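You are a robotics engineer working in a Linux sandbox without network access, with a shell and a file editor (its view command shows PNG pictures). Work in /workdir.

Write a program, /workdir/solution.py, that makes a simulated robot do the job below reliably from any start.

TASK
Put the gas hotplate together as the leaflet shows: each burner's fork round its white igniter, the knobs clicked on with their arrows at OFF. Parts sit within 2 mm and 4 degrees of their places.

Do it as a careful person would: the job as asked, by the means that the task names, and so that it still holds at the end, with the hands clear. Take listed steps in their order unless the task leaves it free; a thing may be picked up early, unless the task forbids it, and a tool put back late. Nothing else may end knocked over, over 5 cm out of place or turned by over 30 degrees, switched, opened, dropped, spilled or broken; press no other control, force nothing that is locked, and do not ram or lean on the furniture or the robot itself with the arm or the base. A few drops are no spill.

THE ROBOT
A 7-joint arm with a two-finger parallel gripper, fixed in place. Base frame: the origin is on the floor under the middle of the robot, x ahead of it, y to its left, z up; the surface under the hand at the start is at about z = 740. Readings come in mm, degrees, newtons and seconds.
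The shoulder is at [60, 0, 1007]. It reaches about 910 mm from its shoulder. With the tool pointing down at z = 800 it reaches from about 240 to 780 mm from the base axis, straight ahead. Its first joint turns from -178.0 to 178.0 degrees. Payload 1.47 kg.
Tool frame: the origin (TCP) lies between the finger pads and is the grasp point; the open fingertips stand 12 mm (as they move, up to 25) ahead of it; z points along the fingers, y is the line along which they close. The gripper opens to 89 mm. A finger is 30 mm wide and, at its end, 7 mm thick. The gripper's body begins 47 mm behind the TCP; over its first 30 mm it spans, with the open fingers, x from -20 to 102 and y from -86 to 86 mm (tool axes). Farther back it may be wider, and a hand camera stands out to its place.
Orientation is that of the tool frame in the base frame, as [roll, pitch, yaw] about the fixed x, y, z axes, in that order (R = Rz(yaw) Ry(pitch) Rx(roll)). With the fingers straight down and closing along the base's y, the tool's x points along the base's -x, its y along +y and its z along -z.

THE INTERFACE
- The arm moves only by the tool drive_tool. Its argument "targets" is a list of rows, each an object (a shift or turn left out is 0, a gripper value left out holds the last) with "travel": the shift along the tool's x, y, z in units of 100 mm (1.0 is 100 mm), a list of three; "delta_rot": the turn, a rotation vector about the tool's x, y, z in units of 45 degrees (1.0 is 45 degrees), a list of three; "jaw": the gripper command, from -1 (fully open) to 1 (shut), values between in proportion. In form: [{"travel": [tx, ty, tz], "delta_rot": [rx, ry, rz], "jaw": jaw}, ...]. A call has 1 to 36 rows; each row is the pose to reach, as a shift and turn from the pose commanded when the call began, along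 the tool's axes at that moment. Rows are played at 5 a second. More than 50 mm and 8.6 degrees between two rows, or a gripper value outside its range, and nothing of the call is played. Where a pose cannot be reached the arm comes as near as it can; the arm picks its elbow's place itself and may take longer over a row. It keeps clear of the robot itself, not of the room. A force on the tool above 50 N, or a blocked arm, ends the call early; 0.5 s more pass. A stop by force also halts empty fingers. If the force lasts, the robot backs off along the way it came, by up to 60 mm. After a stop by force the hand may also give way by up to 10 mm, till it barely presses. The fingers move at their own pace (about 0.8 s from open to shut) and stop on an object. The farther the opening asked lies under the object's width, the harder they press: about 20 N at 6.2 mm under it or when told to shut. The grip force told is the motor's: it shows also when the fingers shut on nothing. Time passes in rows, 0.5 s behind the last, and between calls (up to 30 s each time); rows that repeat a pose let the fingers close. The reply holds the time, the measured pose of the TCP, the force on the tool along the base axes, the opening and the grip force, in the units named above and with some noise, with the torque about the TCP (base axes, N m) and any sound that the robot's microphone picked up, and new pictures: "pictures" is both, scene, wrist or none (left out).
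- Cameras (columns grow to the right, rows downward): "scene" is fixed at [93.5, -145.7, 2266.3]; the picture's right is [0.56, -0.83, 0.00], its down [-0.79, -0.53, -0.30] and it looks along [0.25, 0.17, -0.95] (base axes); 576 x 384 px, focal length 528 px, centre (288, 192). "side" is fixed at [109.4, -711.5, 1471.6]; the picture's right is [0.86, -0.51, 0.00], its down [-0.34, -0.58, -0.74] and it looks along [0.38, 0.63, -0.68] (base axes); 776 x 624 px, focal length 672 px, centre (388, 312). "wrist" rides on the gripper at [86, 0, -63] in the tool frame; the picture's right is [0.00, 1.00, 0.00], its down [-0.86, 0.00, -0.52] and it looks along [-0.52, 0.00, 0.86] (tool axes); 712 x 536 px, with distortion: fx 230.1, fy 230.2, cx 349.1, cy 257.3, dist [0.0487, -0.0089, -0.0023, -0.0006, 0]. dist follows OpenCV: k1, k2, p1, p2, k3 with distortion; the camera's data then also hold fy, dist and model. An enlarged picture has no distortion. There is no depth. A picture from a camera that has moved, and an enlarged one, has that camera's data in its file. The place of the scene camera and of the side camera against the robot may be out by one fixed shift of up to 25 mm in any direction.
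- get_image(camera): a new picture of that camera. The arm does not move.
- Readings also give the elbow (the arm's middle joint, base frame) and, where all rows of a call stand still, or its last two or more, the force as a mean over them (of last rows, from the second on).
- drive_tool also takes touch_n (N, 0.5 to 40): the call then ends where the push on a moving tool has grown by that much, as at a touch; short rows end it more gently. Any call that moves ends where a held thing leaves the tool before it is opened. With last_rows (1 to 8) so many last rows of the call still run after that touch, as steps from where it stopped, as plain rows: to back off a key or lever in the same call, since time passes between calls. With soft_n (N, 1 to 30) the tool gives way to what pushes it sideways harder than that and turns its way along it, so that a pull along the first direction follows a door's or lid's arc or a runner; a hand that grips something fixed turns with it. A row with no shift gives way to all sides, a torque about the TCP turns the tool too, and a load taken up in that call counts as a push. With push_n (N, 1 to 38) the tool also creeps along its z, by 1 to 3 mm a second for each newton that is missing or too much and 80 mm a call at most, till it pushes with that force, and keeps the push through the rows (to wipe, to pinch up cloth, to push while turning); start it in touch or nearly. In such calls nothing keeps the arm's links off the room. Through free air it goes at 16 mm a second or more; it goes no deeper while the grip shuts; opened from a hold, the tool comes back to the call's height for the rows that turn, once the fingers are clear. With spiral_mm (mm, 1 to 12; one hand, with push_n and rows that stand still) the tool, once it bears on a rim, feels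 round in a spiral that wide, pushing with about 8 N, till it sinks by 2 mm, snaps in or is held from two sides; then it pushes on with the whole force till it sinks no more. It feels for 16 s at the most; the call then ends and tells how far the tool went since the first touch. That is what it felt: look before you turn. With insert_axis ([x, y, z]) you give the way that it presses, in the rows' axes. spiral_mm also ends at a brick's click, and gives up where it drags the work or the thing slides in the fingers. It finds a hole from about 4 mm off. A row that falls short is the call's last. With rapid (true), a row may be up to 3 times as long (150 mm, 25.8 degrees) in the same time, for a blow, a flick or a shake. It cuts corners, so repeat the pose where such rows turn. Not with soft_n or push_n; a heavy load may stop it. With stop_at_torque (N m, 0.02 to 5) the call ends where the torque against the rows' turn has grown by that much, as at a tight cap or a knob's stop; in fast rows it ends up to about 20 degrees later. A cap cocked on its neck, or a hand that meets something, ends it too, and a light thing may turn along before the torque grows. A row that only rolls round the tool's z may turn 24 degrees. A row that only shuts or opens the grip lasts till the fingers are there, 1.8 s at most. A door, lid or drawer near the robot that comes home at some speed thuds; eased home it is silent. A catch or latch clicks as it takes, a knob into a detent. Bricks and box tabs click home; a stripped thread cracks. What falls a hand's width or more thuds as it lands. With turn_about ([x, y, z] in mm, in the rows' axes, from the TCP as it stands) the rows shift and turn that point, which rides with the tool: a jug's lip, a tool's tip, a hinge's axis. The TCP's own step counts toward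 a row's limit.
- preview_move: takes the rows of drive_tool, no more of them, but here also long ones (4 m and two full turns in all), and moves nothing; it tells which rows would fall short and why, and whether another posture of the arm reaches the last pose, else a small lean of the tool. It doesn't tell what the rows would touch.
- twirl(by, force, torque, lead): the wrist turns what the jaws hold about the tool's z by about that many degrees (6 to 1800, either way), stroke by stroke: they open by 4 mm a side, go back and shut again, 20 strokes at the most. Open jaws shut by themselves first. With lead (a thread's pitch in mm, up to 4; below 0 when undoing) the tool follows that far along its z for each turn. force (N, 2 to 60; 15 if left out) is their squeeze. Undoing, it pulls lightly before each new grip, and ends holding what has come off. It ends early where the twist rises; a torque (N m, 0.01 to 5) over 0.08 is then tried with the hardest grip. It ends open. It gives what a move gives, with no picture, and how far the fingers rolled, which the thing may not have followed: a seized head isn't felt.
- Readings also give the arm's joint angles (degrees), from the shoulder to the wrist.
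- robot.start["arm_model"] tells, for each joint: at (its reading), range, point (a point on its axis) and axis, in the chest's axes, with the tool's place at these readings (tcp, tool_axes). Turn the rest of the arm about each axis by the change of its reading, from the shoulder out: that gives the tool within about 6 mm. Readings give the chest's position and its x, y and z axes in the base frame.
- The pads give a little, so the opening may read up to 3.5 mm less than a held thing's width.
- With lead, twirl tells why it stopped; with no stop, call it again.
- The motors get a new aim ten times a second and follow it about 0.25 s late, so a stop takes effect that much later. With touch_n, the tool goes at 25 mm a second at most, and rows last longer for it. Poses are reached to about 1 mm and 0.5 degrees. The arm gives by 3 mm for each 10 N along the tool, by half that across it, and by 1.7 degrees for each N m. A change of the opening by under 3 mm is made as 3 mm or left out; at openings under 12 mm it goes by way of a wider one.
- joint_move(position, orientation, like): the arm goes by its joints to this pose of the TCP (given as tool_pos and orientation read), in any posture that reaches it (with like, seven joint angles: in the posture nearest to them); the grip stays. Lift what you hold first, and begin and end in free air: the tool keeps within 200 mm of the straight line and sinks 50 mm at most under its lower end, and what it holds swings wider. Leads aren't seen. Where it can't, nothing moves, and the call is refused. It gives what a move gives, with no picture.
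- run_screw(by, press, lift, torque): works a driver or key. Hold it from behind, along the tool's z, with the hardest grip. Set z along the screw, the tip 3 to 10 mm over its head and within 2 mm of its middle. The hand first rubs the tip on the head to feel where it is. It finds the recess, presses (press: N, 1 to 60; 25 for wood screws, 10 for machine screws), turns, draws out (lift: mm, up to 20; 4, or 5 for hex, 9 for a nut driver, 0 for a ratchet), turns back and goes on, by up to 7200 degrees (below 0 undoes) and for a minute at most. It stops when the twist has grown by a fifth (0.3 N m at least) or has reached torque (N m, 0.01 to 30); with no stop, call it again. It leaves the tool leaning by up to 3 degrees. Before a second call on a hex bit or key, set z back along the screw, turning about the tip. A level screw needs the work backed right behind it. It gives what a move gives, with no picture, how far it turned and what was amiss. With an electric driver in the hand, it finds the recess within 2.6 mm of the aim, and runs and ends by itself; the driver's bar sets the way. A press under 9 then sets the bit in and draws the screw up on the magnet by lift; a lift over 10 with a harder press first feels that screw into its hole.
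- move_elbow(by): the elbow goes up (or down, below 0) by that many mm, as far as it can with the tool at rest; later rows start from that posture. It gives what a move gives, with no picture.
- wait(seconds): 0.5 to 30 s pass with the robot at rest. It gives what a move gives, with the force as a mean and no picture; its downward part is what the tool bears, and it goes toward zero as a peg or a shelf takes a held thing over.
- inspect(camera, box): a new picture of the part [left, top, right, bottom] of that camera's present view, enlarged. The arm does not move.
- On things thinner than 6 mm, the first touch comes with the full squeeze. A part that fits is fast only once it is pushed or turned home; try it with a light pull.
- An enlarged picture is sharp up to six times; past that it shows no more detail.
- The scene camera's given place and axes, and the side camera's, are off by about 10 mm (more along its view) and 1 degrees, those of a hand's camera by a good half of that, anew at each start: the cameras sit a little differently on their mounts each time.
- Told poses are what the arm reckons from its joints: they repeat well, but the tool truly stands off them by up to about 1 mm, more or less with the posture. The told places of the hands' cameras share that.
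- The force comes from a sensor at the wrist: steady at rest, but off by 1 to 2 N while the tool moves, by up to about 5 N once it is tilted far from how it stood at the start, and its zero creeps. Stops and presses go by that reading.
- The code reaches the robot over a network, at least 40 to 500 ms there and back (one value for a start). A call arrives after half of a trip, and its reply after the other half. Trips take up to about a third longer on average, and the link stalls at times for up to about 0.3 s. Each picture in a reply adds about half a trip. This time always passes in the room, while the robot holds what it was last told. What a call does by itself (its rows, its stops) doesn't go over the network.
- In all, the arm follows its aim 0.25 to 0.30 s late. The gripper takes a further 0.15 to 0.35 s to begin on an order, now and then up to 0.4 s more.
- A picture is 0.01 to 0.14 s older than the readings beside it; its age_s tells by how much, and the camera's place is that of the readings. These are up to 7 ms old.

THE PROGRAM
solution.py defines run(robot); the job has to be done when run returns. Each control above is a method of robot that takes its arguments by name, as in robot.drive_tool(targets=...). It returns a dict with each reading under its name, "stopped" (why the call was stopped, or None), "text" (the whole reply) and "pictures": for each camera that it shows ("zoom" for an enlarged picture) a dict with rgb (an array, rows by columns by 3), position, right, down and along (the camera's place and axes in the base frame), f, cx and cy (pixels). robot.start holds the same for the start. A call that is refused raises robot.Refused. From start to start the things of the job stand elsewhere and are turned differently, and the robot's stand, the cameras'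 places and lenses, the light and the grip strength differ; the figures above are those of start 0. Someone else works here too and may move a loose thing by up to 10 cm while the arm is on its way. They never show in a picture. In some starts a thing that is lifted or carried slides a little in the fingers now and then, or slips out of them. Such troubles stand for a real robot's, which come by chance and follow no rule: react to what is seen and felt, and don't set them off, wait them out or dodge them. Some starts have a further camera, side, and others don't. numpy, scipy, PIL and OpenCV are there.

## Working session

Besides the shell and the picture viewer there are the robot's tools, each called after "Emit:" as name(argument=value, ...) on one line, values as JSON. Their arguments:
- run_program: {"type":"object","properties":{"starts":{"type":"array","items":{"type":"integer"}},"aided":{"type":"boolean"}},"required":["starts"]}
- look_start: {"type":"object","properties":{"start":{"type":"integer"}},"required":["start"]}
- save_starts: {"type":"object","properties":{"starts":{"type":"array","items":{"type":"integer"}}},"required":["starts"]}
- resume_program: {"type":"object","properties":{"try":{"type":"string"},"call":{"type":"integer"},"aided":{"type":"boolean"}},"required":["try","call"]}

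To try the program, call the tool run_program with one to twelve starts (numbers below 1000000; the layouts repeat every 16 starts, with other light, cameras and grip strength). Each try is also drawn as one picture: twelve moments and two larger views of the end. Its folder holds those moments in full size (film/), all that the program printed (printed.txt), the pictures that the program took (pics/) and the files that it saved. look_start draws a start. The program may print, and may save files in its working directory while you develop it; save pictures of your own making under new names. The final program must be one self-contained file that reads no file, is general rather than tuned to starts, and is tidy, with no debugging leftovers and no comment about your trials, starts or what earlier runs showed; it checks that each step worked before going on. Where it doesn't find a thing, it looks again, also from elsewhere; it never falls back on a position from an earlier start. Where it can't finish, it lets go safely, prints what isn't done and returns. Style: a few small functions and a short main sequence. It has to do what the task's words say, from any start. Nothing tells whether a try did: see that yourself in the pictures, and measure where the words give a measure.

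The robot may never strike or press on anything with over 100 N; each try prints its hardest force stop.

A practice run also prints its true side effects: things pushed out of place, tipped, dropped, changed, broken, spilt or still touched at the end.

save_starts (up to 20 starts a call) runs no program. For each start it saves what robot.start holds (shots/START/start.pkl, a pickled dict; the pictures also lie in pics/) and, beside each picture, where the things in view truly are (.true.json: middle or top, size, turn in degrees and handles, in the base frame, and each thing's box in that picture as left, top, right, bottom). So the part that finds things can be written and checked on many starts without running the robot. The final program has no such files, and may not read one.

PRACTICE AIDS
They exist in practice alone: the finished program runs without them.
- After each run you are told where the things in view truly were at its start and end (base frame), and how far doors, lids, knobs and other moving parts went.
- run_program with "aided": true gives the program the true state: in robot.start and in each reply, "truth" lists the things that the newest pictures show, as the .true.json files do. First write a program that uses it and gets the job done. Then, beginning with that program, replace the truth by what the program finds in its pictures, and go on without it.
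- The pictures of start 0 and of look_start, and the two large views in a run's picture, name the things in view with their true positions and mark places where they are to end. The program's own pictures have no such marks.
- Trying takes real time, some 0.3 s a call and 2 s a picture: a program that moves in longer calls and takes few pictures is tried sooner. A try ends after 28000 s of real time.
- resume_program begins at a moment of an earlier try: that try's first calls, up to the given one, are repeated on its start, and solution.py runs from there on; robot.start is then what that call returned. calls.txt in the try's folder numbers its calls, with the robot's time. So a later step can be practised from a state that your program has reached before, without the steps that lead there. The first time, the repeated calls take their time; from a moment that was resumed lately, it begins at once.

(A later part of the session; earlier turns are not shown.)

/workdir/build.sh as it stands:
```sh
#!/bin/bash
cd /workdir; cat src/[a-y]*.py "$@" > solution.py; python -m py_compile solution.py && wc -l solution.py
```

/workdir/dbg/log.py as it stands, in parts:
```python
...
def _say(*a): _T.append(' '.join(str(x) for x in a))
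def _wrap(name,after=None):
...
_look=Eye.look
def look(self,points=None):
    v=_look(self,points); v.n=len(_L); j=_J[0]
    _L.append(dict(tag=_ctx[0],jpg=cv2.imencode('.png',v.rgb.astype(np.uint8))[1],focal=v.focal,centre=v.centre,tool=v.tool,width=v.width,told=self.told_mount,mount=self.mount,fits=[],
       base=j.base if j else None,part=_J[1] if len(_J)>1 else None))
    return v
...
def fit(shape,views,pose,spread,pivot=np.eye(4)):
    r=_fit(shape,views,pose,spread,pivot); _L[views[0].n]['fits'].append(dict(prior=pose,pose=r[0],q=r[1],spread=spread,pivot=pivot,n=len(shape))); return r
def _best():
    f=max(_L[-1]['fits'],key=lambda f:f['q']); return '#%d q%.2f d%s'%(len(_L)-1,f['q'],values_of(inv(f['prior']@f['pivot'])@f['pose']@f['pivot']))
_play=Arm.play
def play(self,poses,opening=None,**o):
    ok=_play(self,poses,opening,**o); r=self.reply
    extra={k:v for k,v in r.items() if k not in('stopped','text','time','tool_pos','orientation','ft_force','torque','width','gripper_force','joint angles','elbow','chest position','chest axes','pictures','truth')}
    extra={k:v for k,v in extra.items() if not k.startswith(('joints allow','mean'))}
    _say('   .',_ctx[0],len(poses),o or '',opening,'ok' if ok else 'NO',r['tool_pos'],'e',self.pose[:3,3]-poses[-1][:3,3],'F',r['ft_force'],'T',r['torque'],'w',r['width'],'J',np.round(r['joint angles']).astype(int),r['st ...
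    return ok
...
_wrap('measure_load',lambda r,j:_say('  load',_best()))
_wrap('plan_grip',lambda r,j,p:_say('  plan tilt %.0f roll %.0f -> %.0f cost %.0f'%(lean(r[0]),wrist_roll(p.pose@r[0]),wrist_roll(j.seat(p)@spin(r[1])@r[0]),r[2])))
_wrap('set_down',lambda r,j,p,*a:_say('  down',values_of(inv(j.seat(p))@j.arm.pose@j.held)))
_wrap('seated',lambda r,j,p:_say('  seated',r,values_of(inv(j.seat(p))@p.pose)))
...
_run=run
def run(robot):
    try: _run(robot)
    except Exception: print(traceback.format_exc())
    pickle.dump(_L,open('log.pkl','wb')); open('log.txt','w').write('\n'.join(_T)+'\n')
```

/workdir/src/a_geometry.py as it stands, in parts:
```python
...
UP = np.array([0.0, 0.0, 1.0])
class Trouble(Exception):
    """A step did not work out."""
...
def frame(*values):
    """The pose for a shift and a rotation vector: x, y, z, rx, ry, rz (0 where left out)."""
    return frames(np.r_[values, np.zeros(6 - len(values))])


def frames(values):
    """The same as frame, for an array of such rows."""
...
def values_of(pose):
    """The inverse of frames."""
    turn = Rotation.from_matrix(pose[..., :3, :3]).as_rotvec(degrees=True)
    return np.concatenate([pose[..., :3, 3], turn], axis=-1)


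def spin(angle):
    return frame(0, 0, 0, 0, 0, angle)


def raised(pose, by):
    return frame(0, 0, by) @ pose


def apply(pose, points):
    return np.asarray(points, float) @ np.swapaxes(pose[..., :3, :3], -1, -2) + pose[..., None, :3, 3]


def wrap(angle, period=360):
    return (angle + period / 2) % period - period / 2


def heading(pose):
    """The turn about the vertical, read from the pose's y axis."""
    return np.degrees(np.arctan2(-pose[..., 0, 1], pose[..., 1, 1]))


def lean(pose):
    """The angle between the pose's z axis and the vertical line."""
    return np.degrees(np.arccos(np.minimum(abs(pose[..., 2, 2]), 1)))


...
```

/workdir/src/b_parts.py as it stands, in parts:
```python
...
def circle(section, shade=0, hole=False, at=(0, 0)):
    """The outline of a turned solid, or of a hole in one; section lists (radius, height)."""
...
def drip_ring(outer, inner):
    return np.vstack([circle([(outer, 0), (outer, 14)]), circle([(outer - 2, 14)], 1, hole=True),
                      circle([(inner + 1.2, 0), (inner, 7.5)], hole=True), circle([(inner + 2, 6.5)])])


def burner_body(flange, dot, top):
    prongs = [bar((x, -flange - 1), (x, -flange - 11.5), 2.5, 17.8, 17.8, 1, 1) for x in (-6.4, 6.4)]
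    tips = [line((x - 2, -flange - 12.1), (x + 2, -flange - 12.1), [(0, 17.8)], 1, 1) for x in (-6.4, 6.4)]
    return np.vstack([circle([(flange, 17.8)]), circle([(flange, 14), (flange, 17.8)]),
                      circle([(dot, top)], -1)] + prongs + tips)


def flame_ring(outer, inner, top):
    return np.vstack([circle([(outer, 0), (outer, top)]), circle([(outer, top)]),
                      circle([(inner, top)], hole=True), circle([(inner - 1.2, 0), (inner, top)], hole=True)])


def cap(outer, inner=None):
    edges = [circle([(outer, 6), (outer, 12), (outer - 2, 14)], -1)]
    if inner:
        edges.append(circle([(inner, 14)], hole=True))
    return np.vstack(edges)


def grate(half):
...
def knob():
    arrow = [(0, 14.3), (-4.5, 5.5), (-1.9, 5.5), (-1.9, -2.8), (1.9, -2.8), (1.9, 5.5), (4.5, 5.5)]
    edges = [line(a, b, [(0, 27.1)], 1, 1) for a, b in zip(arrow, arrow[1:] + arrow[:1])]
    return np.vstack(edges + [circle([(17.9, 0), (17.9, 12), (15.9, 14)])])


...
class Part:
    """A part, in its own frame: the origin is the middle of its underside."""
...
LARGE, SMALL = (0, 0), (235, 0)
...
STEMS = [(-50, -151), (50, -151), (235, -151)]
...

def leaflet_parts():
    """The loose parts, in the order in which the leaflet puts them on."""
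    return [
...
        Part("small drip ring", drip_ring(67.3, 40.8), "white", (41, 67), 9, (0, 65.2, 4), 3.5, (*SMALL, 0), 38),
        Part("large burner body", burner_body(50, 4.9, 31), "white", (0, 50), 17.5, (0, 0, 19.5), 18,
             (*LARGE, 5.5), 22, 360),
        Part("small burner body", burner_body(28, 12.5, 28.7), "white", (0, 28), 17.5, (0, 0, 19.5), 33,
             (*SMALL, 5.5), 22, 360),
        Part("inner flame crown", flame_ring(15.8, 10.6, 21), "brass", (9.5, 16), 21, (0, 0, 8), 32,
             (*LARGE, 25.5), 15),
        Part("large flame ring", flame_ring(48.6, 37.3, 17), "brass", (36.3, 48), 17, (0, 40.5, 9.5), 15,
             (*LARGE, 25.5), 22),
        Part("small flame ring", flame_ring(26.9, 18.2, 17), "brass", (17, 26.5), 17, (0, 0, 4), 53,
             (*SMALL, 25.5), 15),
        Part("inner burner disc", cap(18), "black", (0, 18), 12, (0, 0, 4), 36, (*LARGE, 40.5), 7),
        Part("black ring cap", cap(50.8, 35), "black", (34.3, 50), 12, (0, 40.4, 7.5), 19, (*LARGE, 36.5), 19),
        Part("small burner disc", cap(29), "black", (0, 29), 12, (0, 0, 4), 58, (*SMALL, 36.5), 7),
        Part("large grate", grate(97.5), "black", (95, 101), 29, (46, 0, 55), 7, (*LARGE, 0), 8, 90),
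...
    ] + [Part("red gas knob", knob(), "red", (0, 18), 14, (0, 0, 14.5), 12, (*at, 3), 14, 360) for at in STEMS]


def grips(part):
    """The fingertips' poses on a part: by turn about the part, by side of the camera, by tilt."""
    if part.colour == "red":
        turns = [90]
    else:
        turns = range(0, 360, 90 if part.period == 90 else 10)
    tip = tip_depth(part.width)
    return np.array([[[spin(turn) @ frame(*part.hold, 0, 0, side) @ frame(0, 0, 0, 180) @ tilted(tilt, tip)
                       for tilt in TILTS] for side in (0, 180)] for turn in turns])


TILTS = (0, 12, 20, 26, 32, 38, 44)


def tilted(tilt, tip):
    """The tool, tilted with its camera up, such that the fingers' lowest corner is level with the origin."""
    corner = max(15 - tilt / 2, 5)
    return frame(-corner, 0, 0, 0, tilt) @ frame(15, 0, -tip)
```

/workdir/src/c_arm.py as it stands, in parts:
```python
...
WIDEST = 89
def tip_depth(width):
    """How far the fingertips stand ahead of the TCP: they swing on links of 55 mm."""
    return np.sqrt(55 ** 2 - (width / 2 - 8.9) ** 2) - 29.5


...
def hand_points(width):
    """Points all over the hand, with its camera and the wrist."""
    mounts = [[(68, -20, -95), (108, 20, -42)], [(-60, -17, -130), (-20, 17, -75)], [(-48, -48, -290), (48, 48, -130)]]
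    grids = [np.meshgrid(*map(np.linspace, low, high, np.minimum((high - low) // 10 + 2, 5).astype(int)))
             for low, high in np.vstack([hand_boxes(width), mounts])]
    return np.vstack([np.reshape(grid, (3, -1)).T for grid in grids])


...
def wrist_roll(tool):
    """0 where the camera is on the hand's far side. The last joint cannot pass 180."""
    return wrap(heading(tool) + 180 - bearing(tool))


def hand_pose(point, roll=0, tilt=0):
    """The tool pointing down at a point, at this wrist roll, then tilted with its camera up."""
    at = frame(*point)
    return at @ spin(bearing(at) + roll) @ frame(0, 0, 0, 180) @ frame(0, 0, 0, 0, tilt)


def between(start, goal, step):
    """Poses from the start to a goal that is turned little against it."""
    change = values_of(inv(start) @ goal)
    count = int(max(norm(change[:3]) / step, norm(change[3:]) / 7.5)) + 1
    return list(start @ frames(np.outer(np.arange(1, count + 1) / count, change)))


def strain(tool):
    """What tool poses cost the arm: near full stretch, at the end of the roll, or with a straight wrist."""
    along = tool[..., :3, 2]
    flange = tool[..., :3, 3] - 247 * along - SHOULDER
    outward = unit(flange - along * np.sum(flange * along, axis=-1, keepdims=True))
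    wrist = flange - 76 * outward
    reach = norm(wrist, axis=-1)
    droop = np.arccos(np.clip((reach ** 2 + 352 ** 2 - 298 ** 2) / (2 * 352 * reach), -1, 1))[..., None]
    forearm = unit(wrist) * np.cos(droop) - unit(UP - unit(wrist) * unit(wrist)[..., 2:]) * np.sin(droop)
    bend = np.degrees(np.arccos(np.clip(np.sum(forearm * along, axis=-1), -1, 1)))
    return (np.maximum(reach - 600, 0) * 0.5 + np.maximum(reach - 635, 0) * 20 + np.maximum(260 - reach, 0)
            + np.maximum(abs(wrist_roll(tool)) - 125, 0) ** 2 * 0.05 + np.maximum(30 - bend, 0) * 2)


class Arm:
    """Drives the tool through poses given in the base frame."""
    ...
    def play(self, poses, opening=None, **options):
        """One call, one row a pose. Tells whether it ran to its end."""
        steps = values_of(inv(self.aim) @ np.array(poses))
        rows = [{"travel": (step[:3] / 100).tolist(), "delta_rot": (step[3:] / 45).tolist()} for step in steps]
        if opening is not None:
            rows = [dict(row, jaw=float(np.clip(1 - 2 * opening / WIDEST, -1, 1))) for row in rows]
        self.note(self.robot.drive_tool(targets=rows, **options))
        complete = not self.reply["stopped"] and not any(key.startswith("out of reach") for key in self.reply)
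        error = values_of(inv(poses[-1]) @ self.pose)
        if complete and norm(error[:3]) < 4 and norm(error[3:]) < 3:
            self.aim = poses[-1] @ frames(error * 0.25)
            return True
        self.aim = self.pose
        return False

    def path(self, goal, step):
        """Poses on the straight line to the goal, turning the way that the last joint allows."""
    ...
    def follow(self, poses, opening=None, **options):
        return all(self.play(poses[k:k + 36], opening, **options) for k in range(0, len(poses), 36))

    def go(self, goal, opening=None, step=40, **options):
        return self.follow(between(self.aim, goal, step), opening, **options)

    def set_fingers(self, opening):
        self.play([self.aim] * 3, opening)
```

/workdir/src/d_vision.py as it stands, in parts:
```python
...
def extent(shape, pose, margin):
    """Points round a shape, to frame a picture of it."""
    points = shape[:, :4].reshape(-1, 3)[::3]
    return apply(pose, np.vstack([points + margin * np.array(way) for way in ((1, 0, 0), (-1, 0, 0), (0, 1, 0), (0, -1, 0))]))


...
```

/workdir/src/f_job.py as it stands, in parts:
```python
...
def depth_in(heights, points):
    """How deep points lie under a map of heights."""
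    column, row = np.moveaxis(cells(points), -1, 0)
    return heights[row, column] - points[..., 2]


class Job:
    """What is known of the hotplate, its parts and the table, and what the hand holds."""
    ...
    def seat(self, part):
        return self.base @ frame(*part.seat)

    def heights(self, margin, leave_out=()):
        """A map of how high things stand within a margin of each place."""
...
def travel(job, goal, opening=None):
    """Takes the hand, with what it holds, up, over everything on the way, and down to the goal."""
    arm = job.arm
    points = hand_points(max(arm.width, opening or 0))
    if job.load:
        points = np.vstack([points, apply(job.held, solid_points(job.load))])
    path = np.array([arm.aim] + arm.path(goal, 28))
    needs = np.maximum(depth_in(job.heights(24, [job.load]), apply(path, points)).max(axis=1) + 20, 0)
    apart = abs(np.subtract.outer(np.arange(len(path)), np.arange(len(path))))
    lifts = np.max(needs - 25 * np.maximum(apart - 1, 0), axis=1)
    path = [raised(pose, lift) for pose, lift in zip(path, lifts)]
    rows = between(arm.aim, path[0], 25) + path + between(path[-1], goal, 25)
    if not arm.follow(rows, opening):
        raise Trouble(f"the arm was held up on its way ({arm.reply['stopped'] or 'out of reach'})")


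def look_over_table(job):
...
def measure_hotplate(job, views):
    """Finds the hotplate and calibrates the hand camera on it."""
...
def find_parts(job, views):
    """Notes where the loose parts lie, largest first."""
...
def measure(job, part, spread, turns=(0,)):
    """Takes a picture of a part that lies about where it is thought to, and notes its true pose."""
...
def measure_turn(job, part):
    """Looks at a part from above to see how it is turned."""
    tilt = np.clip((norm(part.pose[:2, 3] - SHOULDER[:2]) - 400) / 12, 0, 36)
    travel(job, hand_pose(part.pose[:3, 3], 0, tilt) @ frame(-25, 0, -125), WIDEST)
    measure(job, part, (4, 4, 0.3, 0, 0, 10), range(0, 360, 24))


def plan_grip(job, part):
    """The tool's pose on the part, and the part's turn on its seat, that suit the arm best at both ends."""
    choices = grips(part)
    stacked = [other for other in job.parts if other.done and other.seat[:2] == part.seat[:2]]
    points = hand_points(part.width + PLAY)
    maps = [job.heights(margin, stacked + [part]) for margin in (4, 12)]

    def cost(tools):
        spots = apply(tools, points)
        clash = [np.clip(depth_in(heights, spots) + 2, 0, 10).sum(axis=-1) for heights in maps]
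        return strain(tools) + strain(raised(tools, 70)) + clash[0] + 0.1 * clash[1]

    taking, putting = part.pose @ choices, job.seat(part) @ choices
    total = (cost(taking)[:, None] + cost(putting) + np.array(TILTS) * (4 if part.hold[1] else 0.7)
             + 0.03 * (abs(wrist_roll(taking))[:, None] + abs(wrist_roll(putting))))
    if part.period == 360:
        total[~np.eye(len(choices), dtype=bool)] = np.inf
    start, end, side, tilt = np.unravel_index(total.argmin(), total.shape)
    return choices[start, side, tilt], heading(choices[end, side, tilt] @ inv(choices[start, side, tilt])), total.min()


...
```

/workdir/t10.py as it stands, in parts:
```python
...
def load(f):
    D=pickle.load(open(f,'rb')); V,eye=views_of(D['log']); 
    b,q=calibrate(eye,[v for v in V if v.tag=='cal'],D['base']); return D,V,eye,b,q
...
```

```bash
cd /workdir && python - <<'E'
p='src/b_parts.py'; s=open(p).read()
a=s.index('def flame_ring'); b=s.index('def cap')
s=s[:a]+'''def flame_ring(outer, inner, top, bore=None):
    edges = [circle([(outer, 0), (outer, top)]), circle([(outer, top)]), circle([(inner, top)], hole=True)]
    if bore:
        edges.append(circle([(bore, 0), (inner, top)], hole=True))
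    return np.vstack(edges)


'''+s[b:]
a=s.index('def leaflet_parts')
s=s[:a]+'''def leaflet_parts():
    """The loose parts, in the order in which the leaflet puts them on."""
    return [
        Part("large drip ring", drip_ring(89, 62.4), "white", (63, 89), 9, (0, 87.4, 4), 3, (*LARGE, 0), 38),
        Part("small drip ring", drip_ring(67.3, 40.8), "white", (41, 67), 9, (0, 65.4, 4), 3.5, (*SMALL, 0), 38),
        Part("large burner body", burner_body(50, 4.9, 31), "white", (0, 50), 18, (0, 0, 19.5), 18,
             (*LARGE, 5.5), 19, 360),
        Part("small burner body", burner_body(28, 12.5, 28.7), "white", (0, 28), 18, (0, 0, 19.5), 33,
             (*SMALL, 5.5), 19, 360),
        Part("inner flame crown", flame_ring(15.8, 10.6, 21), "brass", (9.5, 16), 21, (0, 0, 6), 31,
             (*LARGE, 25.5), 12),
        Part("large flame ring", flame_ring(48.6, 37.3, 17, 39.5), "brass", (36.3, 48), 17, (0, 41.3, 9.5), 14,
             (*LARGE, 25.5), 22),
        Part("small flame ring", flame_ring(26.9, 18.2, 17, 18), "brass", (17, 26.5), 17, (0, 0, 4), 53,
             (*SMALL, 25.5), 12),
        Part("inner burner disc", cap(18), "black", (0, 18), 12, (0, 0, 4), 36, (*LARGE, 40.5), 7),
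        Part("black ring cap", cap(50.8, 35), "black", (35, 50), 12, (0, 41.2, 8), 19, (*LARGE, 36.5), 19),
        Part("small burner disc", cap(29), "black", (0, 29), 12, (0, 0, 4), 58, (*SMALL, 36.5), 7),
        Part("large grate", grate(97.5), "black", (95, 101), 29, (51, 0, 55), 7, (*LARGE, 0), 8, 90),
        Part("small grate", grate(78.5), "black", (76, 82), 29, (45, 0, 55), 7, (*SMALL, 0), 8, 90),
    ] + [Part("red gas knob", knob(), "red", (0, 18), 14, (0, 0, 14.5), 12, (*at, 3), 14, 360) for at in STEMS]


TILTS = np.array([0, 12, 20, 26, 32, 38, 44])


def grips(part):
    """The tool's poses on a part: by turn about the part, by side of the camera, by tilt (camera up).

    A grate's bar is taken deep, across the pads; on other parts the pads' lowest corner keeps its level."""
    tip = tip_depth(part.width)
    if part.period == 90:
        turns, sides = range(0, 360, 90), [180]
        tilted = [frame(0, 0, 0, 0, tilt) @ frame(0, 0, -tip) for tilt in TILTS]
    else:
        turns, sides = [90] if part.colour == "red" else range(0, 360, 10), [0, 180]
        tilted = [frame(-max(15 - tilt / 2, 5), 0, 0, 0, tilt) @ frame(15, 0, -tip) for tilt in TILTS]
    return np.array([[spin(turn) @ frame(*part.hold, 0, 0, side) @ frame(0, 0, 0, 180) @ tilted for side in sides]
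                     for turn in turns])


'''
open(p,'w').write(s)

p='src/c_arm.py'; s=open(p).read()
s=s.replace('np.maximum(260 - reach, 0)','np.maximum(200 - reach, 0)')
s=s.replace('''        error = values_of(inv(poses[-1]) @ self.pose)
        if complete and norm(error[:3]) < 4 and norm(error[3:]) < 3:
            self.aim = poses[-1] @ frames(error * 0.25)
            return True
        self.aim = self.pose
        return False
''','''        self.aim = poses[-1] @ frames(values_of(inv(poses[-1]) @ self.pose) / 4) if complete else self.pose
        return complete
''')
s=s.replace('''    def set_fingers''','''    def settle(self, goal):
        """A short move, corrected until the tool stands exactly at the goal."""
        self.go(goal, step=10)
        for _ in range(3):
            if norm(self.pose[:2, 3] - goal[:2, 3]) > 0.25:
                self.aim = self.pose
                self.play([goal])

    def set_fingers''')
open(p,'w').write(s)

p='src/f_job.py'; s=open(p).read()
s=s.replace('between(path[-1], goal, 25)\n','between(path[-1], goal, 25) + [goal] * 2\n')
a=s.index('def plan_grip')
s=s[:a]+'''def plan_grip(job, part, place):
    """The tool's pose on the part, and the part's pose at its place, that suit the arm best at both ends."""
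    choices = grips(part)
    stacked = [other for other in job.parts if other.done and other.seat[:2] == part.seat[:2]]
    points = hand_points(part.width + PLAY)
    maps = [job.heights(margin, stacked + [part]) for margin in (4, 12)]

    def cost(tools):
        spots = apply(tools, points)
        clash = [np.clip(depth_in(heights, spots) + 2, 0, 10).sum(axis=-1) for heights in maps]
        return strain(tools) + strain(raised(tools, 70)) + clash[0] + 0.1 * clash[1] + 0.03 * abs(wrist_roll(tools))

    total = cost(part.pose @ choices)[:, None] + cost(place @ choices) + TILTS * (4 if part.hold[1] or part.colour == "red" else 0.7)
    if part.period == 360:
        total[~np.eye(len(choices), dtype=bool)] = np.inf
    start, end, side, tilt = np.unravel_index(total.argmin(), total.shape)
    grip = choices[start, side, tilt]
    return grip, place @ choices[end, side, tilt] @ inv(grip), total.min()


PLAY = 12


def pick_up(job, part, grip):
    arm = job.arm
    travel(job, raised(part.pose @ grip, 60), part.width + PLAY)
    measure(job, part, (4, 4, 0.3, 0, 0, 3 if part.period else 0))
    tool = part.pose @ grip
    if not (arm.go(raised(tool, 22), step=20) and arm.go(tool, step=3, touch_n=5)):
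        raise Trouble(f"the fingers met something on their way to the {part.name}")
    arm.settle(tool)
    arm.set_fingers(0)
    if not max(part.width - 4.5, 1.5) < arm.width < part.width + 3:
        raise Trouble(f"the fingers did not close on the {part.name}")
    job.load, job.held = part, inv(arm.pose) @ part.pose


def measure_load(job):
    """Notes how the part sits in the fingers."""
    part, tool = job.load, job.arm.pose
    view = job.eye.look(extent(part.shape, tool @ job.held, 8))
    pivot = inv(job.held) @ frame(0, 0, tip_depth(part.width) - 4)
    pose, quality = fit(part.shape, [view], view.tool @ job.held, (2, 0.7, 1.5, 2, 3, 2 if part.period else 0.5), pivot)
    if quality < 0.25:
        raise Trouble(f"the {part.name} is not in the fingers")
    job.held = inv(view.tool) @ pose


def gap_over(job, place):
    return (inv(place) @ job.arm.pose @ job.held)[2, 3]


def set_down(job, place):
    """Lowers the load until it bears on its place."""
    arm, part = job.arm, job.load
    travel(job, raised(place, part.entry + 8) @ inv(job.held))
    for _ in range(3):
        measure_load(job)
        arm.settle(raised(place, part.entry + 2) @ inv(job.held))
        arm.go(raised(place, -4) @ inv(job.held), step=2, touch_n=4)
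        if gap_over(job, place) > 4:
            arm.play([arm.aim] * 2, push_n=6, spiral_mm=3, insert_axis=(-UP @ arm.aim[:3, :3]).tolist())
            arm.aim = arm.pose
        if gap_over(job, place) < 4:
            return
        arm.go(raised(place, part.entry + 8) @ inv(job.held), step=10)
    raise Trouble(f"the {part.name} does not go on to its seat")


def press_home(job):
    arm = job.arm
    for force in (28, 40):
        arm.go(raised(arm.aim, -24), step=2, touch_n=force)
        if "snap" in arm.reply.get("heard", ""):
            return
    raise Trouble("the knob does not click on")


def let_go(job):
    arm = job.arm
    opening = 14
    if job.load:
        job.load.pose, opening = arm.pose @ job.held, max(job.load.width + 6, 14)
    job.load = None
    arm.set_fingers(max(opening, arm.width))
    arm.follow(between(arm.aim, raised(arm.aim, 60), 12) + [raised(arm.aim, 60)] * 2)


def seated(job, part):
    measure(job, part, (1.5, 1.5, 2, 2, 2, 2 if part.period else 0))
    error = inv(job.seat(part)) @ part.pose
    return norm(error[:3, 3]) < 2.5 and lean(error) < 3 and abs(wrap(heading(error), part.period or 1e-6)) < 3.5


def mount(job, part):
    for _ in range(3):
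        try:
            if part.pose is None:
                find_parts(job, look_over_table(job))
            if part.pose is None:
                continue
            if part.period == 360:
                measure_turn(job, part)
            grip, place, _ = plan_grip(job, part, job.seat(part))
            pick_up(job, part, grip)
            set_down(job, place)
            if part.colour == "red":
                press_home(job)
            let_go(job)
            seated(job, part)
            part.done = True
            return
        except Trouble as trouble:
            print(trouble)
            if job.load:
                let_go(job)
                part.done = True
                return
            let_go(job)
            part.pose = None


def run(robot):
    job = Job(robot)
    views = look_over_table(job)
    measure_hotplate(job, views)
    find_parts(job, views)
    for part in job.parts:
        mount(job, part)
    travel(job, hand_pose(job.base[:3, 3] + 220 * UP), WIDEST)
'''
open(p,'w').write(s)

p='dbg/log.py'; s=open(p).read()
s=s.replace('''def look(self,points=None):
    v=_look(self,points); v.n=len(_L); j=_J[0]''','''class _Spy:
    def __init__(s,r): s.r=r; s.last={}
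    def __getattr__(s,k): return getattr(s.r,k)
    def inspect(s,**k):
        s.last=s.r.inspect(**k); return s.last
def _truth(pose,name):
    t=[t for t in _L[-1]['truth'] or [] if t['name']==name]
    if not t: return ''
    h={'drip':7,'large burner body':15.6,'small burner body':14.5,'crown':10.5,'flame ring':8.5,'disc':7,'cap':7,'grate':33.5,'knob':13.6}
    c=apply(pose,[(0,-6.05*('body' in name),[v for k,v in h.items() if k in name][0])])[0]
    t=min(t,key=lambda t:norm(c-t['centre']))
    return 'ERR %s tilt %s'%(c-t['centre'],t.get('tilt'))+(' yaw %.1f'%wrap(heading(pose)-t['yaw'],90) if any(k in name for k in('body','knob','grate')) else '')
def look(self,points=None):
    v=_look(self,points); v.n=len(_L); j=_J[0]''')
s=s.replace("mount=self.mount,fits=[],","mount=self.mount,fits=[],truth=self.robot.last.get('truth'),time=self.robot.last.get('time'),")
s=s.replace("@f['pose']@f['pivot']))","@f['pose']@f['pivot']))+' '+_truth(f['pose'],_L[-1]['part'])")
s=s.replace("""_wrap('plan_grip',lambda r,j,p:_say('  plan tilt %.0f roll %.0f -> %.0f cost %.0f'%(lean(r[0]),wrist_roll(p.pose@r[0]),wrist_roll(j.seat(p)@spin(r[1])@r[0]),r[2])))
_wrap('set_down',lambda r,j,p,*a:_say('  down',values_of(inv(j.seat(p))@j.arm.pose@j.held)))""",
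"""_wrap('plan_grip',lambda r,j,p,*a:_say('  plan tilt %.0f roll %.0f -> %.0f cost %.0f'%(lean(r[0]),wrist_roll(p.pose@r[0]),wrist_roll(r[1]@r[0]),r[2])))
_wrap('set_down',lambda r,j,p,*a:_say('  down',values_of(inv(p)@j.arm.pose@j.held)))""")
s=s.replace("try: _run(robot)","try: _run(_Spy(robot))")
s=s.replace("""    extra={k:v for k,v in extra.items() if not k.startswith(('joints allow','mean'))}""",
"""    extra={k:v for k,v in extra.items() if not k.startswith(('joints allow','mean','stopped in','stops so'))}
    st=(r['stopped'] or '').replace('stopped in row','@').replace(': the force on the tool changed by as much as was asked',' TOUCH').split('; the commanded')[0]""")
s=s.replace("r['stopped'] or '',extra","st,extra")
open(p,'w').write(s)
E
cat > dbg/grasp.py <<'E'

_sf=Arm.set_fingers
def _peek(tag):
    j=_J[0]; p=[p for p in j.parts if p.name==_J[1] and not p.done][0]; old=_ctx[0]; _ctx[0]=tag
    v=j.eye.look(extent(p.shape,p.pose,8)); _ctx[0]=old
    fit(p.shape,[v],p.pose,(2,2,1.5,2,2,2 if p.period else .5),inv(p.pose)@v.tool@frame(0,0,tip_depth(p.width)-4)); _say('  '+tag,_best())
def set_fingers(self,o):
    if o==0: _peek('open')
    _sf(self,o)
    if o==0: _peek('shut')
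Arm.set_fingers=set_fingers
E
./build.sh dbg/log.py dbg/grasp.py
```

```text
951 solution.py
```

Emit:
run_program(starts=[17,18], aided=true)

```text
start 17: the program ran to its end; ended at 553 s after 332 calls; force stops 0; side effects: none; picture: runs/012_start17/film.png
truly, at the start (base frame, mm): hotplate base middle [428.0, 54.0, 789.0], turned -89.0 degrees; large drip ring middle [409.0, 417.0, 747.0], turned -94.0 degrees; large burner body middle [698.0, 254.0, 756.0], turned -77.0 degrees; large flame ring middle [723.0, 119.0, 748.0], turned -89.0 degrees; black ring cap middle [734.0, -20.0, 747.0], turned -3.0 degrees; inner flame crown middle [432.0, 553.0, 750.0], turned -74.0 degrees; inner burner disc middle [317.0, 598.0, 747.0], turned 27.0 degrees; large grate middle [701.0, 552.0, 774.0], turned -155.0 degrees; small drip ring middle [337.0, -276.0, 747.0], turned -91.0 degrees; small burner body middle [712.0, -134.0, 755.0], turned -66.0 degrees; small flame ring middle [715.0, -294.0, 748.0], turned -69.0 degrees; small burner disc middle [789.0, -393.0, 747.0], turned -169.0 degrees; small grate middle [539.0, -300.0, 774.0], turned -104.0 degrees; red gas knob middle [338.0, -448.0, 754.0], turned 173.0 degrees; red gas knob middle [476.0, -533.0, 754.0], turned 39.0 degrees; red gas knob middle [399.0, -471.0, 754.0], turned 15.0 degrees
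truly, at the end (base frame, mm): hotplate base middle [428.0, 54.0, 789.0], turned -89.0 degrees; large drip ring middle [455.0, 164.0, 807.0], turned -123.0 degrees; large burner body middle [449.0, 164.0, 822.0], turned -89.0 degrees; large flame ring middle [455.0, 165.0, 834.0], turned -76.0 degrees; black ring cap middle [456.0, 165.0, 843.0], turned 26.0 degrees; inner flame crown middle [455.0, 164.0, 836.0], turned -105.0 degrees; inner burner disc middle [456.0, 164.0, 847.0], turned -21.0 degrees; large grate middle [454.0, 149.0, 834.0], turned -89.0 degrees; small drip ring middle [457.0, -72.0, 807.0], turned -61.0 degrees; small burner body middle [452.0, -71.0, 821.0], turned -87.0 degrees; small flame ring middle [459.0, -71.0, 834.0], turned -57.0 degrees; small burner disc middle [459.0, -71.0, 843.0], turned -178.0 degrees; small grate middle [457.0, -71.0, 834.0], turned -89.0 degrees; red gas knob middle [306.0, -73.0, 817.0], turned -89.0 degrees; red gas knob middle [303.0, 212.0, 817.0], turned -89.0 degrees; red gas knob middle [304.0, 112.0, 817.0], turned -89.0 degrees

start 18: the program ran to its end; ended at 555 s after 343 calls; force stops 0; side effects: none; picture: runs/012_start18/film.png
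truly, at the start (base frame, mm): hotplate base middle [419.0, 110.0, 789.0], turned -89.0 degrees; large drip ring middle [457.0, 499.0, 747.0], turned -109.0 degrees; large burner body middle [706.0, 320.0, 756.0], turned -87.0 degrees; large flame ring middle [676.0, 198.0, 748.0], turned -98.0 degrees; black ring cap middle [686.0, -33.0, 747.0], turned -158.0 degrees; inner flame crown middle [408.0, 671.0, 750.0], turned -67.0 degrees; inner burner disc middle [301.0, 614.0, 747.0], turned -25.0 degrees; large grate middle [737.0, 534.0, 774.0], turned -121.0 degrees; small drip ring middle [348.0, -218.0, 747.0], turned -81.0 degrees; small burner body middle [723.0, -167.0, 755.0], turned -175.0 degrees; small flame ring middle [727.0, -333.0, 748.0], turned 114.0 degrees; small burner disc middle [515.0, -421.0, 747.0], turned 78.0 degrees; small grate middle [570.0, -232.0, 774.0], turned -87.0 degrees; red gas knob middle [311.0, -341.0, 754.0], turned -103.0 degrees; red gas knob middle [418.0, -437.0, 754.0], turned 29.0 degrees; red gas knob middle [429.0, -347.0, 754.0], turned 104.0 degrees
truly, at the end (base frame, mm): hotplate base middle [419.0, 110.0, 789.0], turned -89.0 degrees; large drip ring middle [443.0, 221.0, 807.0], turned -127.0 degrees; large burner body middle [437.0, 221.0, 822.0], turned -89.0 degrees; large flame ring middle [443.0, 221.0, 834.0], turned -87.0 degrees; black ring cap middle [443.0, 222.0, 843.0], turned -127.0 degrees; inner flame crown middle [444.0, 221.0, 836.0], turned -116.0 degrees; inner burner disc middle [444.0, 220.0, 847.0], turned -64.0 degrees; large grate middle [429.0, 222.0, 834.0], turned -179.0 degrees; small drip ring middle [449.0, -14.0, 807.0], turned -38.0 degrees; small burner body middle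 [443.0, -14.0, 821.0], turned -89.0 degrees; small flame ring middle [449.0, -13.0, 834.0], turned 166.0 degrees; small burner disc middle [449.0, -13.0, 843.0], turned 119.0 degrees; small grate middle [449.0, -13.0, 834.0], turned -89.0 degrees; red gas knob middle [292.0, 267.0, 817.0], turned -89.0 degrees; red gas knob middle [298.0, -18.0, 817.0], turned -89.0 degrees; red gas knob middle [294.0, 167.0, 817.0], turned -89.0 degrees
```

```bash
cd /workdir && grep -v '^   \.' runs/012_start17/log.txt | cut -c1-170 | sed 's/ \[[^]]*\]$//' ; python - <<'E'
import json
d=json.load(open('/workdir/shots/0/pics/000_scene.true.json'))
for t in d['things']:
    if 'grate' in t['name']: print(t)
E
```

```text
base [455.5 164.7 799.9   0.    0.  -89.3]
found [[410, 418], [338, -274], [704, 256], [716, -130], [432, 552], [722, 120], [714, -292], [320, 594], [732, -20], [786, -390], [700, 552], [540, -298], [476, -528], [
== large drip ring
  plan tilt 0 roll 1 -> -4 cost 0
  measure #11 q0.61 d[-0.5 -0.2  0.4 -0.  -0.   0. ] ERR [0.5 0.8 0.3] tilt 0
  open #12 q0.67 d[ 0.2  0.2 -0.2  0.1 -0.1 -0. ] ERR [0.8 0.8 0.4] tilt 0
  shut #13 q0.68 d[ 0.8  0.6 -0.3  0.2 -0.  -0.1] ERR [0.6 1.3 0.4] tilt 0
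  load #14 q0.77 d[-0.9  0.4  0.2  1.9 -0.   0.1] ERR [ 1.2  1.1 -0.1] tilt 2
  down
  measure #15 q0.69 d[ 1.7  0.7 -1.   0.2 -0.2  0. ] ERR [ 1.2  1.3 -0.5] tilt 0
  seated True
== small drip ring
  plan tilt 0 roll 4 -> 0 cost 0
  measure #16 q0.64 d[-0.8 -1.5 -0.1 -0.   0.   0. ] ERR [ 0.2  0.5 -0.2] tilt 0
  open #17 q0.75 d[ 0.2 -0.1 -0.6 -0.5 -0.1  0. ] ERR [ 0.4  0.4 -0. ] tilt 0
  shut #18 q0.77 d[ 1.4 -2.2 -0.6 -0.4 -0.1  0.1] ERR [0.8 0.7 0. ] tilt 0
  load #19 q0.78 d[ 0.7 -0.7 -1.2 -1.2 -0.   0. ] ERR [1.  0.1 0.2] tilt 1
  down
  measure #20 q0.62 d[ 1.7 -0.2 -0.7 -0.5  0.7 -0. ] ERR [1.3 0.6 0.3] tilt 0
  seated True
== large burner body
  measure #21 q0.98 d[ 0.4  0.4  0.   0.  -0.  -4.9] ERR [ 0.6  0.4 -0.5] tilt 0 yaw 0.1
  plan tilt 12 roll 1 -> -12 cost 9
  measure #22 q0.93 d[ 0.4  0.1 -0.1 -0.  -0.   0.1] ERR [ 0.8 -0.  -0.6] tilt 0 yaw 0.2
  open #23 q0.90 d[-0.4 -0.2 -0.2 -0.1 -0.1 -0. ] ERR [ 0.3 -0.1 -0.5] tilt 0 yaw 0.2
  shut #24 q0.90 d[-0.3 -0.1 -0.2 -0.  -0.1  0. ] ERR [ 0.4 -0.  -0.4] tilt 0 yaw 0.2
  load #25 q0.80 d[-2.  -0.  -0.9 -0.3 -0.1  0.4] ERR [0.6 0.7 0.6] tilt 0 yaw -0.5
  down
  measure #26 q0.87 d[-0.4  0.7 -1.  -0.3 -0.1 -0.3] ERR [ 0.1  0.1 -0.3] tilt 0 yaw -0.8
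  seated True
== small burner body
  measure #27 q0.97 d[ 2.   1.9  0.1 -0.  -0.   5.8] ERR [ 0.9  0.3 -0.5] tilt 0 yaw -0.2
  plan tilt 0 roll 5 -> -19 cost 2
  measure #28 q0.92 d[-0.  -0.5 -0.1  0.  -0.   0.2] ERR [ 0.5  0.1 -0.6] tilt 0 yaw -0.0
  open #29 q0.87 d[-0.7 -0.   0.4  0.  -0.2 -0.2] ERR [-0.2  0.1 -1. ] tilt 0 yaw 0.1
  shut #30 q0.90 d[-0.5 -0.2  0.2  0.2 -0.2  0.2] ERR [-0.1  0.3 -0.8] tilt 0 yaw -0.2
  load #31 q0.94 d[-2.1  0.2 -0.6  0.2 -0.3  0.1] ERR [ 0.3  0.9 -0.7] tilt 0 yaw 0.6
  down
  measure #32 q0.90 d[ 0.   1.2 -0.9 -0.2 -0.1  1.8] ERR [-0.1  0.9 -0.6] tilt 0 yaw 0.6
  seated True
== inner flame crown
  plan tilt 0 roll 4 -> -2 cost 0
  measure #33 q0.78 d[ 1.3  1.3 -0.   0.  -0.   0. ] ERR [1.3 0.3 0.4] tilt 0
  open #34 q0.77 d[-0.4 -0.5  0.8 -0.3  0.2  0. ] ERR [ 0.7  0.2 -0.5] tilt 0
  shut #35 q0.71 d[-0.1  0.3  0.3  0.1  0.  -0. ] ERR [ 0.6  0.1 -0.9] tilt 0
  load #36 q0.70 d[-1.7 -0.  -0.3 -0.2  0.1  0. ] ERR [ 1.2  0.7 -0.1] tilt 0
  down
  measure #37 q0.80 d[ 0.4  1.1 -2.2  0.7 -0.3 -0. ] ERR [ 0.8  0.3 -0.4] tilt 0
  seated True
== large flame ring
  plan tilt 0 roll 6 -> 3 cost 0
  measure #38 q0.50 d[ 2.3 -0.3 -0.1  0.   0.   0. ] ERR [1.3 0.7 0.3] tilt 0
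  open #39 q0.54 d[-0.2  0.   0.4 -0.  -0.2  0. ] ERR [ 1.1  0.5 -0.1] tilt 0
  shut #40 q0.55 d[ 1.   0.5  0.3 -0.1  0.  -0. ] ERR [1.5 0.6 0.1] tilt 0
  load #41 q0.60 d[-0.7  0.5 -0.1  2.1 -0.1  0. ] ERR [1.5 0.7 0. ] tilt 2
  down
  measure #42 q0.61 d[ 1.8  0.7 -3.1 -0.1  0.3 -0. ] ERR [ 1.6  0.5 -0.1] tilt 0
  seated True
== small flame ring
  plan tilt 12 roll 4 -> 1 cost 9
  measure #43 q0.66 d[ 1.8 -1.6 -0.2 -0.  -0.   0. ] ERR [0.8 0.4 0.2] tilt 0
  open #44 q0.62 d[-0.1  0.1  0.5 -0.2 -0.  -0. ] ERR [ 0.8  0.3 -0.3] tilt 0
  shut #45 q0.61 d[-0.1 -0.7  0.5 -0.  -0.1  0. ] ERR [ 1.   1.1 -1.3] tilt 0
  load #46 q0.67 d[-1.5  0.3 -0.4 -0.7  0.6 -0. ] ERR [ 1.3  0.6 -0.4] tilt 0
  down
  measure #47 q0.75 d[ 1.4  0.2 -1.3  0.3  0.1  0. ] ERR [ 0.5  0.8 -1.3] tilt 0
  seated True
== inner burner disc
  plan tilt 0 roll 4 -> -2 cost 0
  measure #48 q0.92 d[-2.3  4.  -0.1  0.  -0.   0. ] ERR [ 0.7  0.  -0.2] tilt 0
  open #49 q0.75 d[-0.4 -0.3  0.5 -0.1  0.3 -0. ] ERR [ 0.2 -0.2 -0.7] tilt 0
  shut #50 q0.61 d[-0.1  1.3  0.2 -0.3  0.3 -0. ] ERR [ 0.9  0.5 -0.5] tilt 0
  load #51 q0.85 d[-1.6  0.8 -0.3 -0.2  0.7 -0. ] ERR [1.3 0.5 0.1] tilt 0
  down
  measure #52 q0.95 d[ 0.4  1.1 -1.7  0.3 -0.   0. ] ERR [ 0.8  0.4 -0.9] tilt 0
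  seated True
== black ring cap
  plan tilt 0 roll -5 -> 4 cost 0
  measure #53 q0.91 d[ 3.4  0.8 -0.2 -0.  -0.  -0. ] ERR [ 1.4  0.8 -0.3] tilt 0
  open #54 q0.85 d[-0.2  0.2  0.2 -0.  -0.1 -0. ] ERR [ 1.1  0.6 -0.4] tilt 0
  shut #55 q0.82 d[ 1.1 -0.5  0.1 -0.  -0.1  0. ] ERR [ 0.6  0.1 -0.4] tilt 0
  load #56 q0.89 d[-0.4  0.1 -0.3 -0.1 -0.1 -0. ] ERR [ 0.6  1.1 -0.2] tilt 0
  down
  measure #57 q0.77 d[ 2.2 -0.3 -3.   0.2  0.1  0. ] ERR [ 1.3  0.2 -0.1] tilt 0
  seated True
== small burner disc
  plan tilt 38 roll -12 -> -40 cost 43
  measure #58 q0.95 d[ 4.  -2.6 -0.2 -0.  -0.   0. ] ERR [ 1.   0.4 -0.3] tilt 0
  open #59 q0.94 d[-0.5  0.1  0.5 -0.   0.  -0. ] ERR [ 0.9  0.4 -1. ] tilt 0
  shut #60 q0.95 d[-0.3 -1.1  0.2  0.1 -0.   0. ] ERR [ 0.7  1.4 -0.7] tilt 0
  load #61 q0.77 d[-1.1  0.3 -0.  -0.2 -0.1 -0. ] ERR [ 1.3  1.  -0.4] tilt 0
  down
  measure #62 q0.51 d[1.  0.8 0.9 0.7 0.2 0. ] ERR [1.5 0.9 1. ] tilt 0
  seated True
== large grate
  plan tilt 32 roll -18 -> 77 cost 25
  measure #63 q0.58 d[ 1.4 -0.  -0.4 -0.  -0.   1.2] ERR [ 0.3  0.5 -1. ] tilt 0 yaw 0.2
  open #64 q0.61 d[-0.1 -0.3  0.2 -0.1 -0.  -0. ] ERR [ 0.2  0.8 -1.2] tilt 0 yaw 0.2
  shut #65 q0.57 d[-0.1 -0.6 -0.1 -0.1 -0.   0. ] ERR [ 1.   0.9 -1. ] tilt 0 yaw 0.2
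  load #66 q0.48 d[-3.9 -0.5 -0.7  0.1 -6.3 -0.1] ERR [ 1.3  0.  -1.2] tilt 6 yaw -0.2
  down
  measure #67 q0.41 d[ 5.5 -1.4  1.2 -0.2 -1.4  0.1] ERR [ 1.1 21.4 -1.8] tilt 0 yaw -0.2
  seated False
== small grate
  plan tilt 0 roll 19 -> 12 cost 1
  measure #68 q0.61 d[-1.   0.3 -0.5  0.  -0.   0.5] ERR [ 0.5  1.1 -1.1] tilt 0 yaw 0.5
  open #69 q0.52 d[ 0.   0.1 -0.1  0.  -0.  -0.1] ERR [ 0.5  1.1 -1. ] tilt 0 yaw 0.6
  shut #70 q0.51 d[-0.2 -0.3 -0.2  0.   0.1 -0.1] ERR [ 0.4  0.5 -0.9] tilt 0 yaw -0.4
  load #71 q0.52 d[-2.   0.5  0.8 -0.5  0.4 -0.3] ERR [ 0.  -0.  -2.2] tilt 0 yaw 0.1
  down
  measure #72 q0.60 d[ 0.7  0.2 -3.1  0.3 -0.3 -0. ] ERR [ 0.9  1.  -1.5] tilt 0 yaw -0.1
  seated True
== red gas knob
  measure #73 q0.93 d[ 1.1 -4.4  0.   0.   0.  38.2] ERR [ 1.1  0.6 -0.5] tilt 0 yaw -0.8
  plan tilt 0 roll 0 -> 140 cost 30
  measure #74 q0.87 d[-0.1 -0.3 -0.  -0.  -0.   0.6] ERR [ 1.2  0.3 -0.5] tilt 0 yaw -0.2
  open #75 q0.83 d[ 0.1 -0.1  0.2 -0.1 -0.  -0.1] ERR [ 1.3  0.3 -0.7] tilt 0 yaw -0.1
  shut #76 q0.84 d[ 0.2 -0.6 -0.1 -0.1  0.1 -0.2] ERR [ 0.8  0.5 -0.4] tilt 0 yaw 0.0
  load #77 q0.88 d[-1.3  0.6 -0.4 -0.2 -0.2 -0.4] ERR [1.  0.4 0.2] tilt 0 yaw -0.0
  down
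  measure #78 q0.87 d[-0.5 -0.1  1.1 -0.  -0.   0. ] ERR [ 0.9  0.8 -0. ] tilt 0 yaw 0.1
  seated True
== red gas knob
  measure #79 q0.97 d[-1.  -2.1  0.   0.   0.  -9.1] ERR [ 1.   0.7 -0.5] tilt 0 yaw -0.1
  plan tilt 0 roll -21 -> 156 cost 102
  measure #80 q0.85 d[-0.3 -0.2  0.  -0.   0.  -0.2] ERR [ 0.8  0.4 -0.5] tilt 0 yaw -0.3
  open #81 q0.84 d[-0.1  0.  -0.  -0.1  0.2 -0. ] ERR [ 0.7  0.5 -0.4] tilt 0 yaw -0.3
  shut #82 q0.82 d[-0.1 -1.  -0.   0.   0.3 -0.2] ERR [ 0.7  0.7 -0.4] tilt 0 yaw -0.1
  load #83 q0.88 d[-0.7 -0.2 -0.2  0.  -0.1 -0. ] ERR [0.7 0.8 0.3] tilt 0 yaw 0.5
  down
  measure #84 q0.91 d[-0.3  0.1  0.3 -0.1 -0.2  0. ] ERR [1.  0.7 0.1] tilt 0 yaw -0.3
  seated True
== red gas knob
  measure #85 q0.93 d[ 0.5  1.6 -0.  -0.  -0.   4.9] ERR [ 1.1  0.5 -0.5] tilt 0 yaw -0.1
  plan tilt 0 roll -39 -> 17 cost 2
  measure #86 q0.86 d[-0.   0.3  0.   0.  -0.  -0.1] ERR [ 1.1  0.2 -0.5] tilt 0 yaw -0.2
  open #87 q0.85 d[ 0.  -0.3 -0.1 -0.   0.4 -0.1] ERR [ 1.4  0.1 -0.4] tilt 0 yaw -0.2
  shut #88 q0.86 d[-0.  -1.2 -0.   0.   0.5 -0.2] ERR [ 1.3  0.1 -0.4] tilt 0 yaw -0.0
  load #89 q0.90 d[-0.4  0.2 -0.3 -0.1  0.6 -0. ] ERR [ 1.   0.2 -0.1] tilt 0 yaw -0.4
  down
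  measure #90 q0.87 d[-0.5  1.4 -0.1  0.4  0.1  0.1] ERR [ 1.2  0.7 -0.2] tilt 0 yaw -0.0
  seated True
{'name': 'large grate', 'centre': [637.0, 587.0, 774.0], 'size': [204.0, 204.0, 68.0], 'yaw': -175.0, 'tilt': 0, 'foot_top_z': [740.0, 808.0], 'box': [152, 32, 239, 112]}
{'name': 'small grate', 'centre': [599.0, -252.0, 774.0], 'size': [166.0, 166.0, 68.0], 'yaw': -91.0, 'tilt': 0, 'foot_top_z': [740.0, 808.0], 'box': [375, 186, 454, 263]}
```

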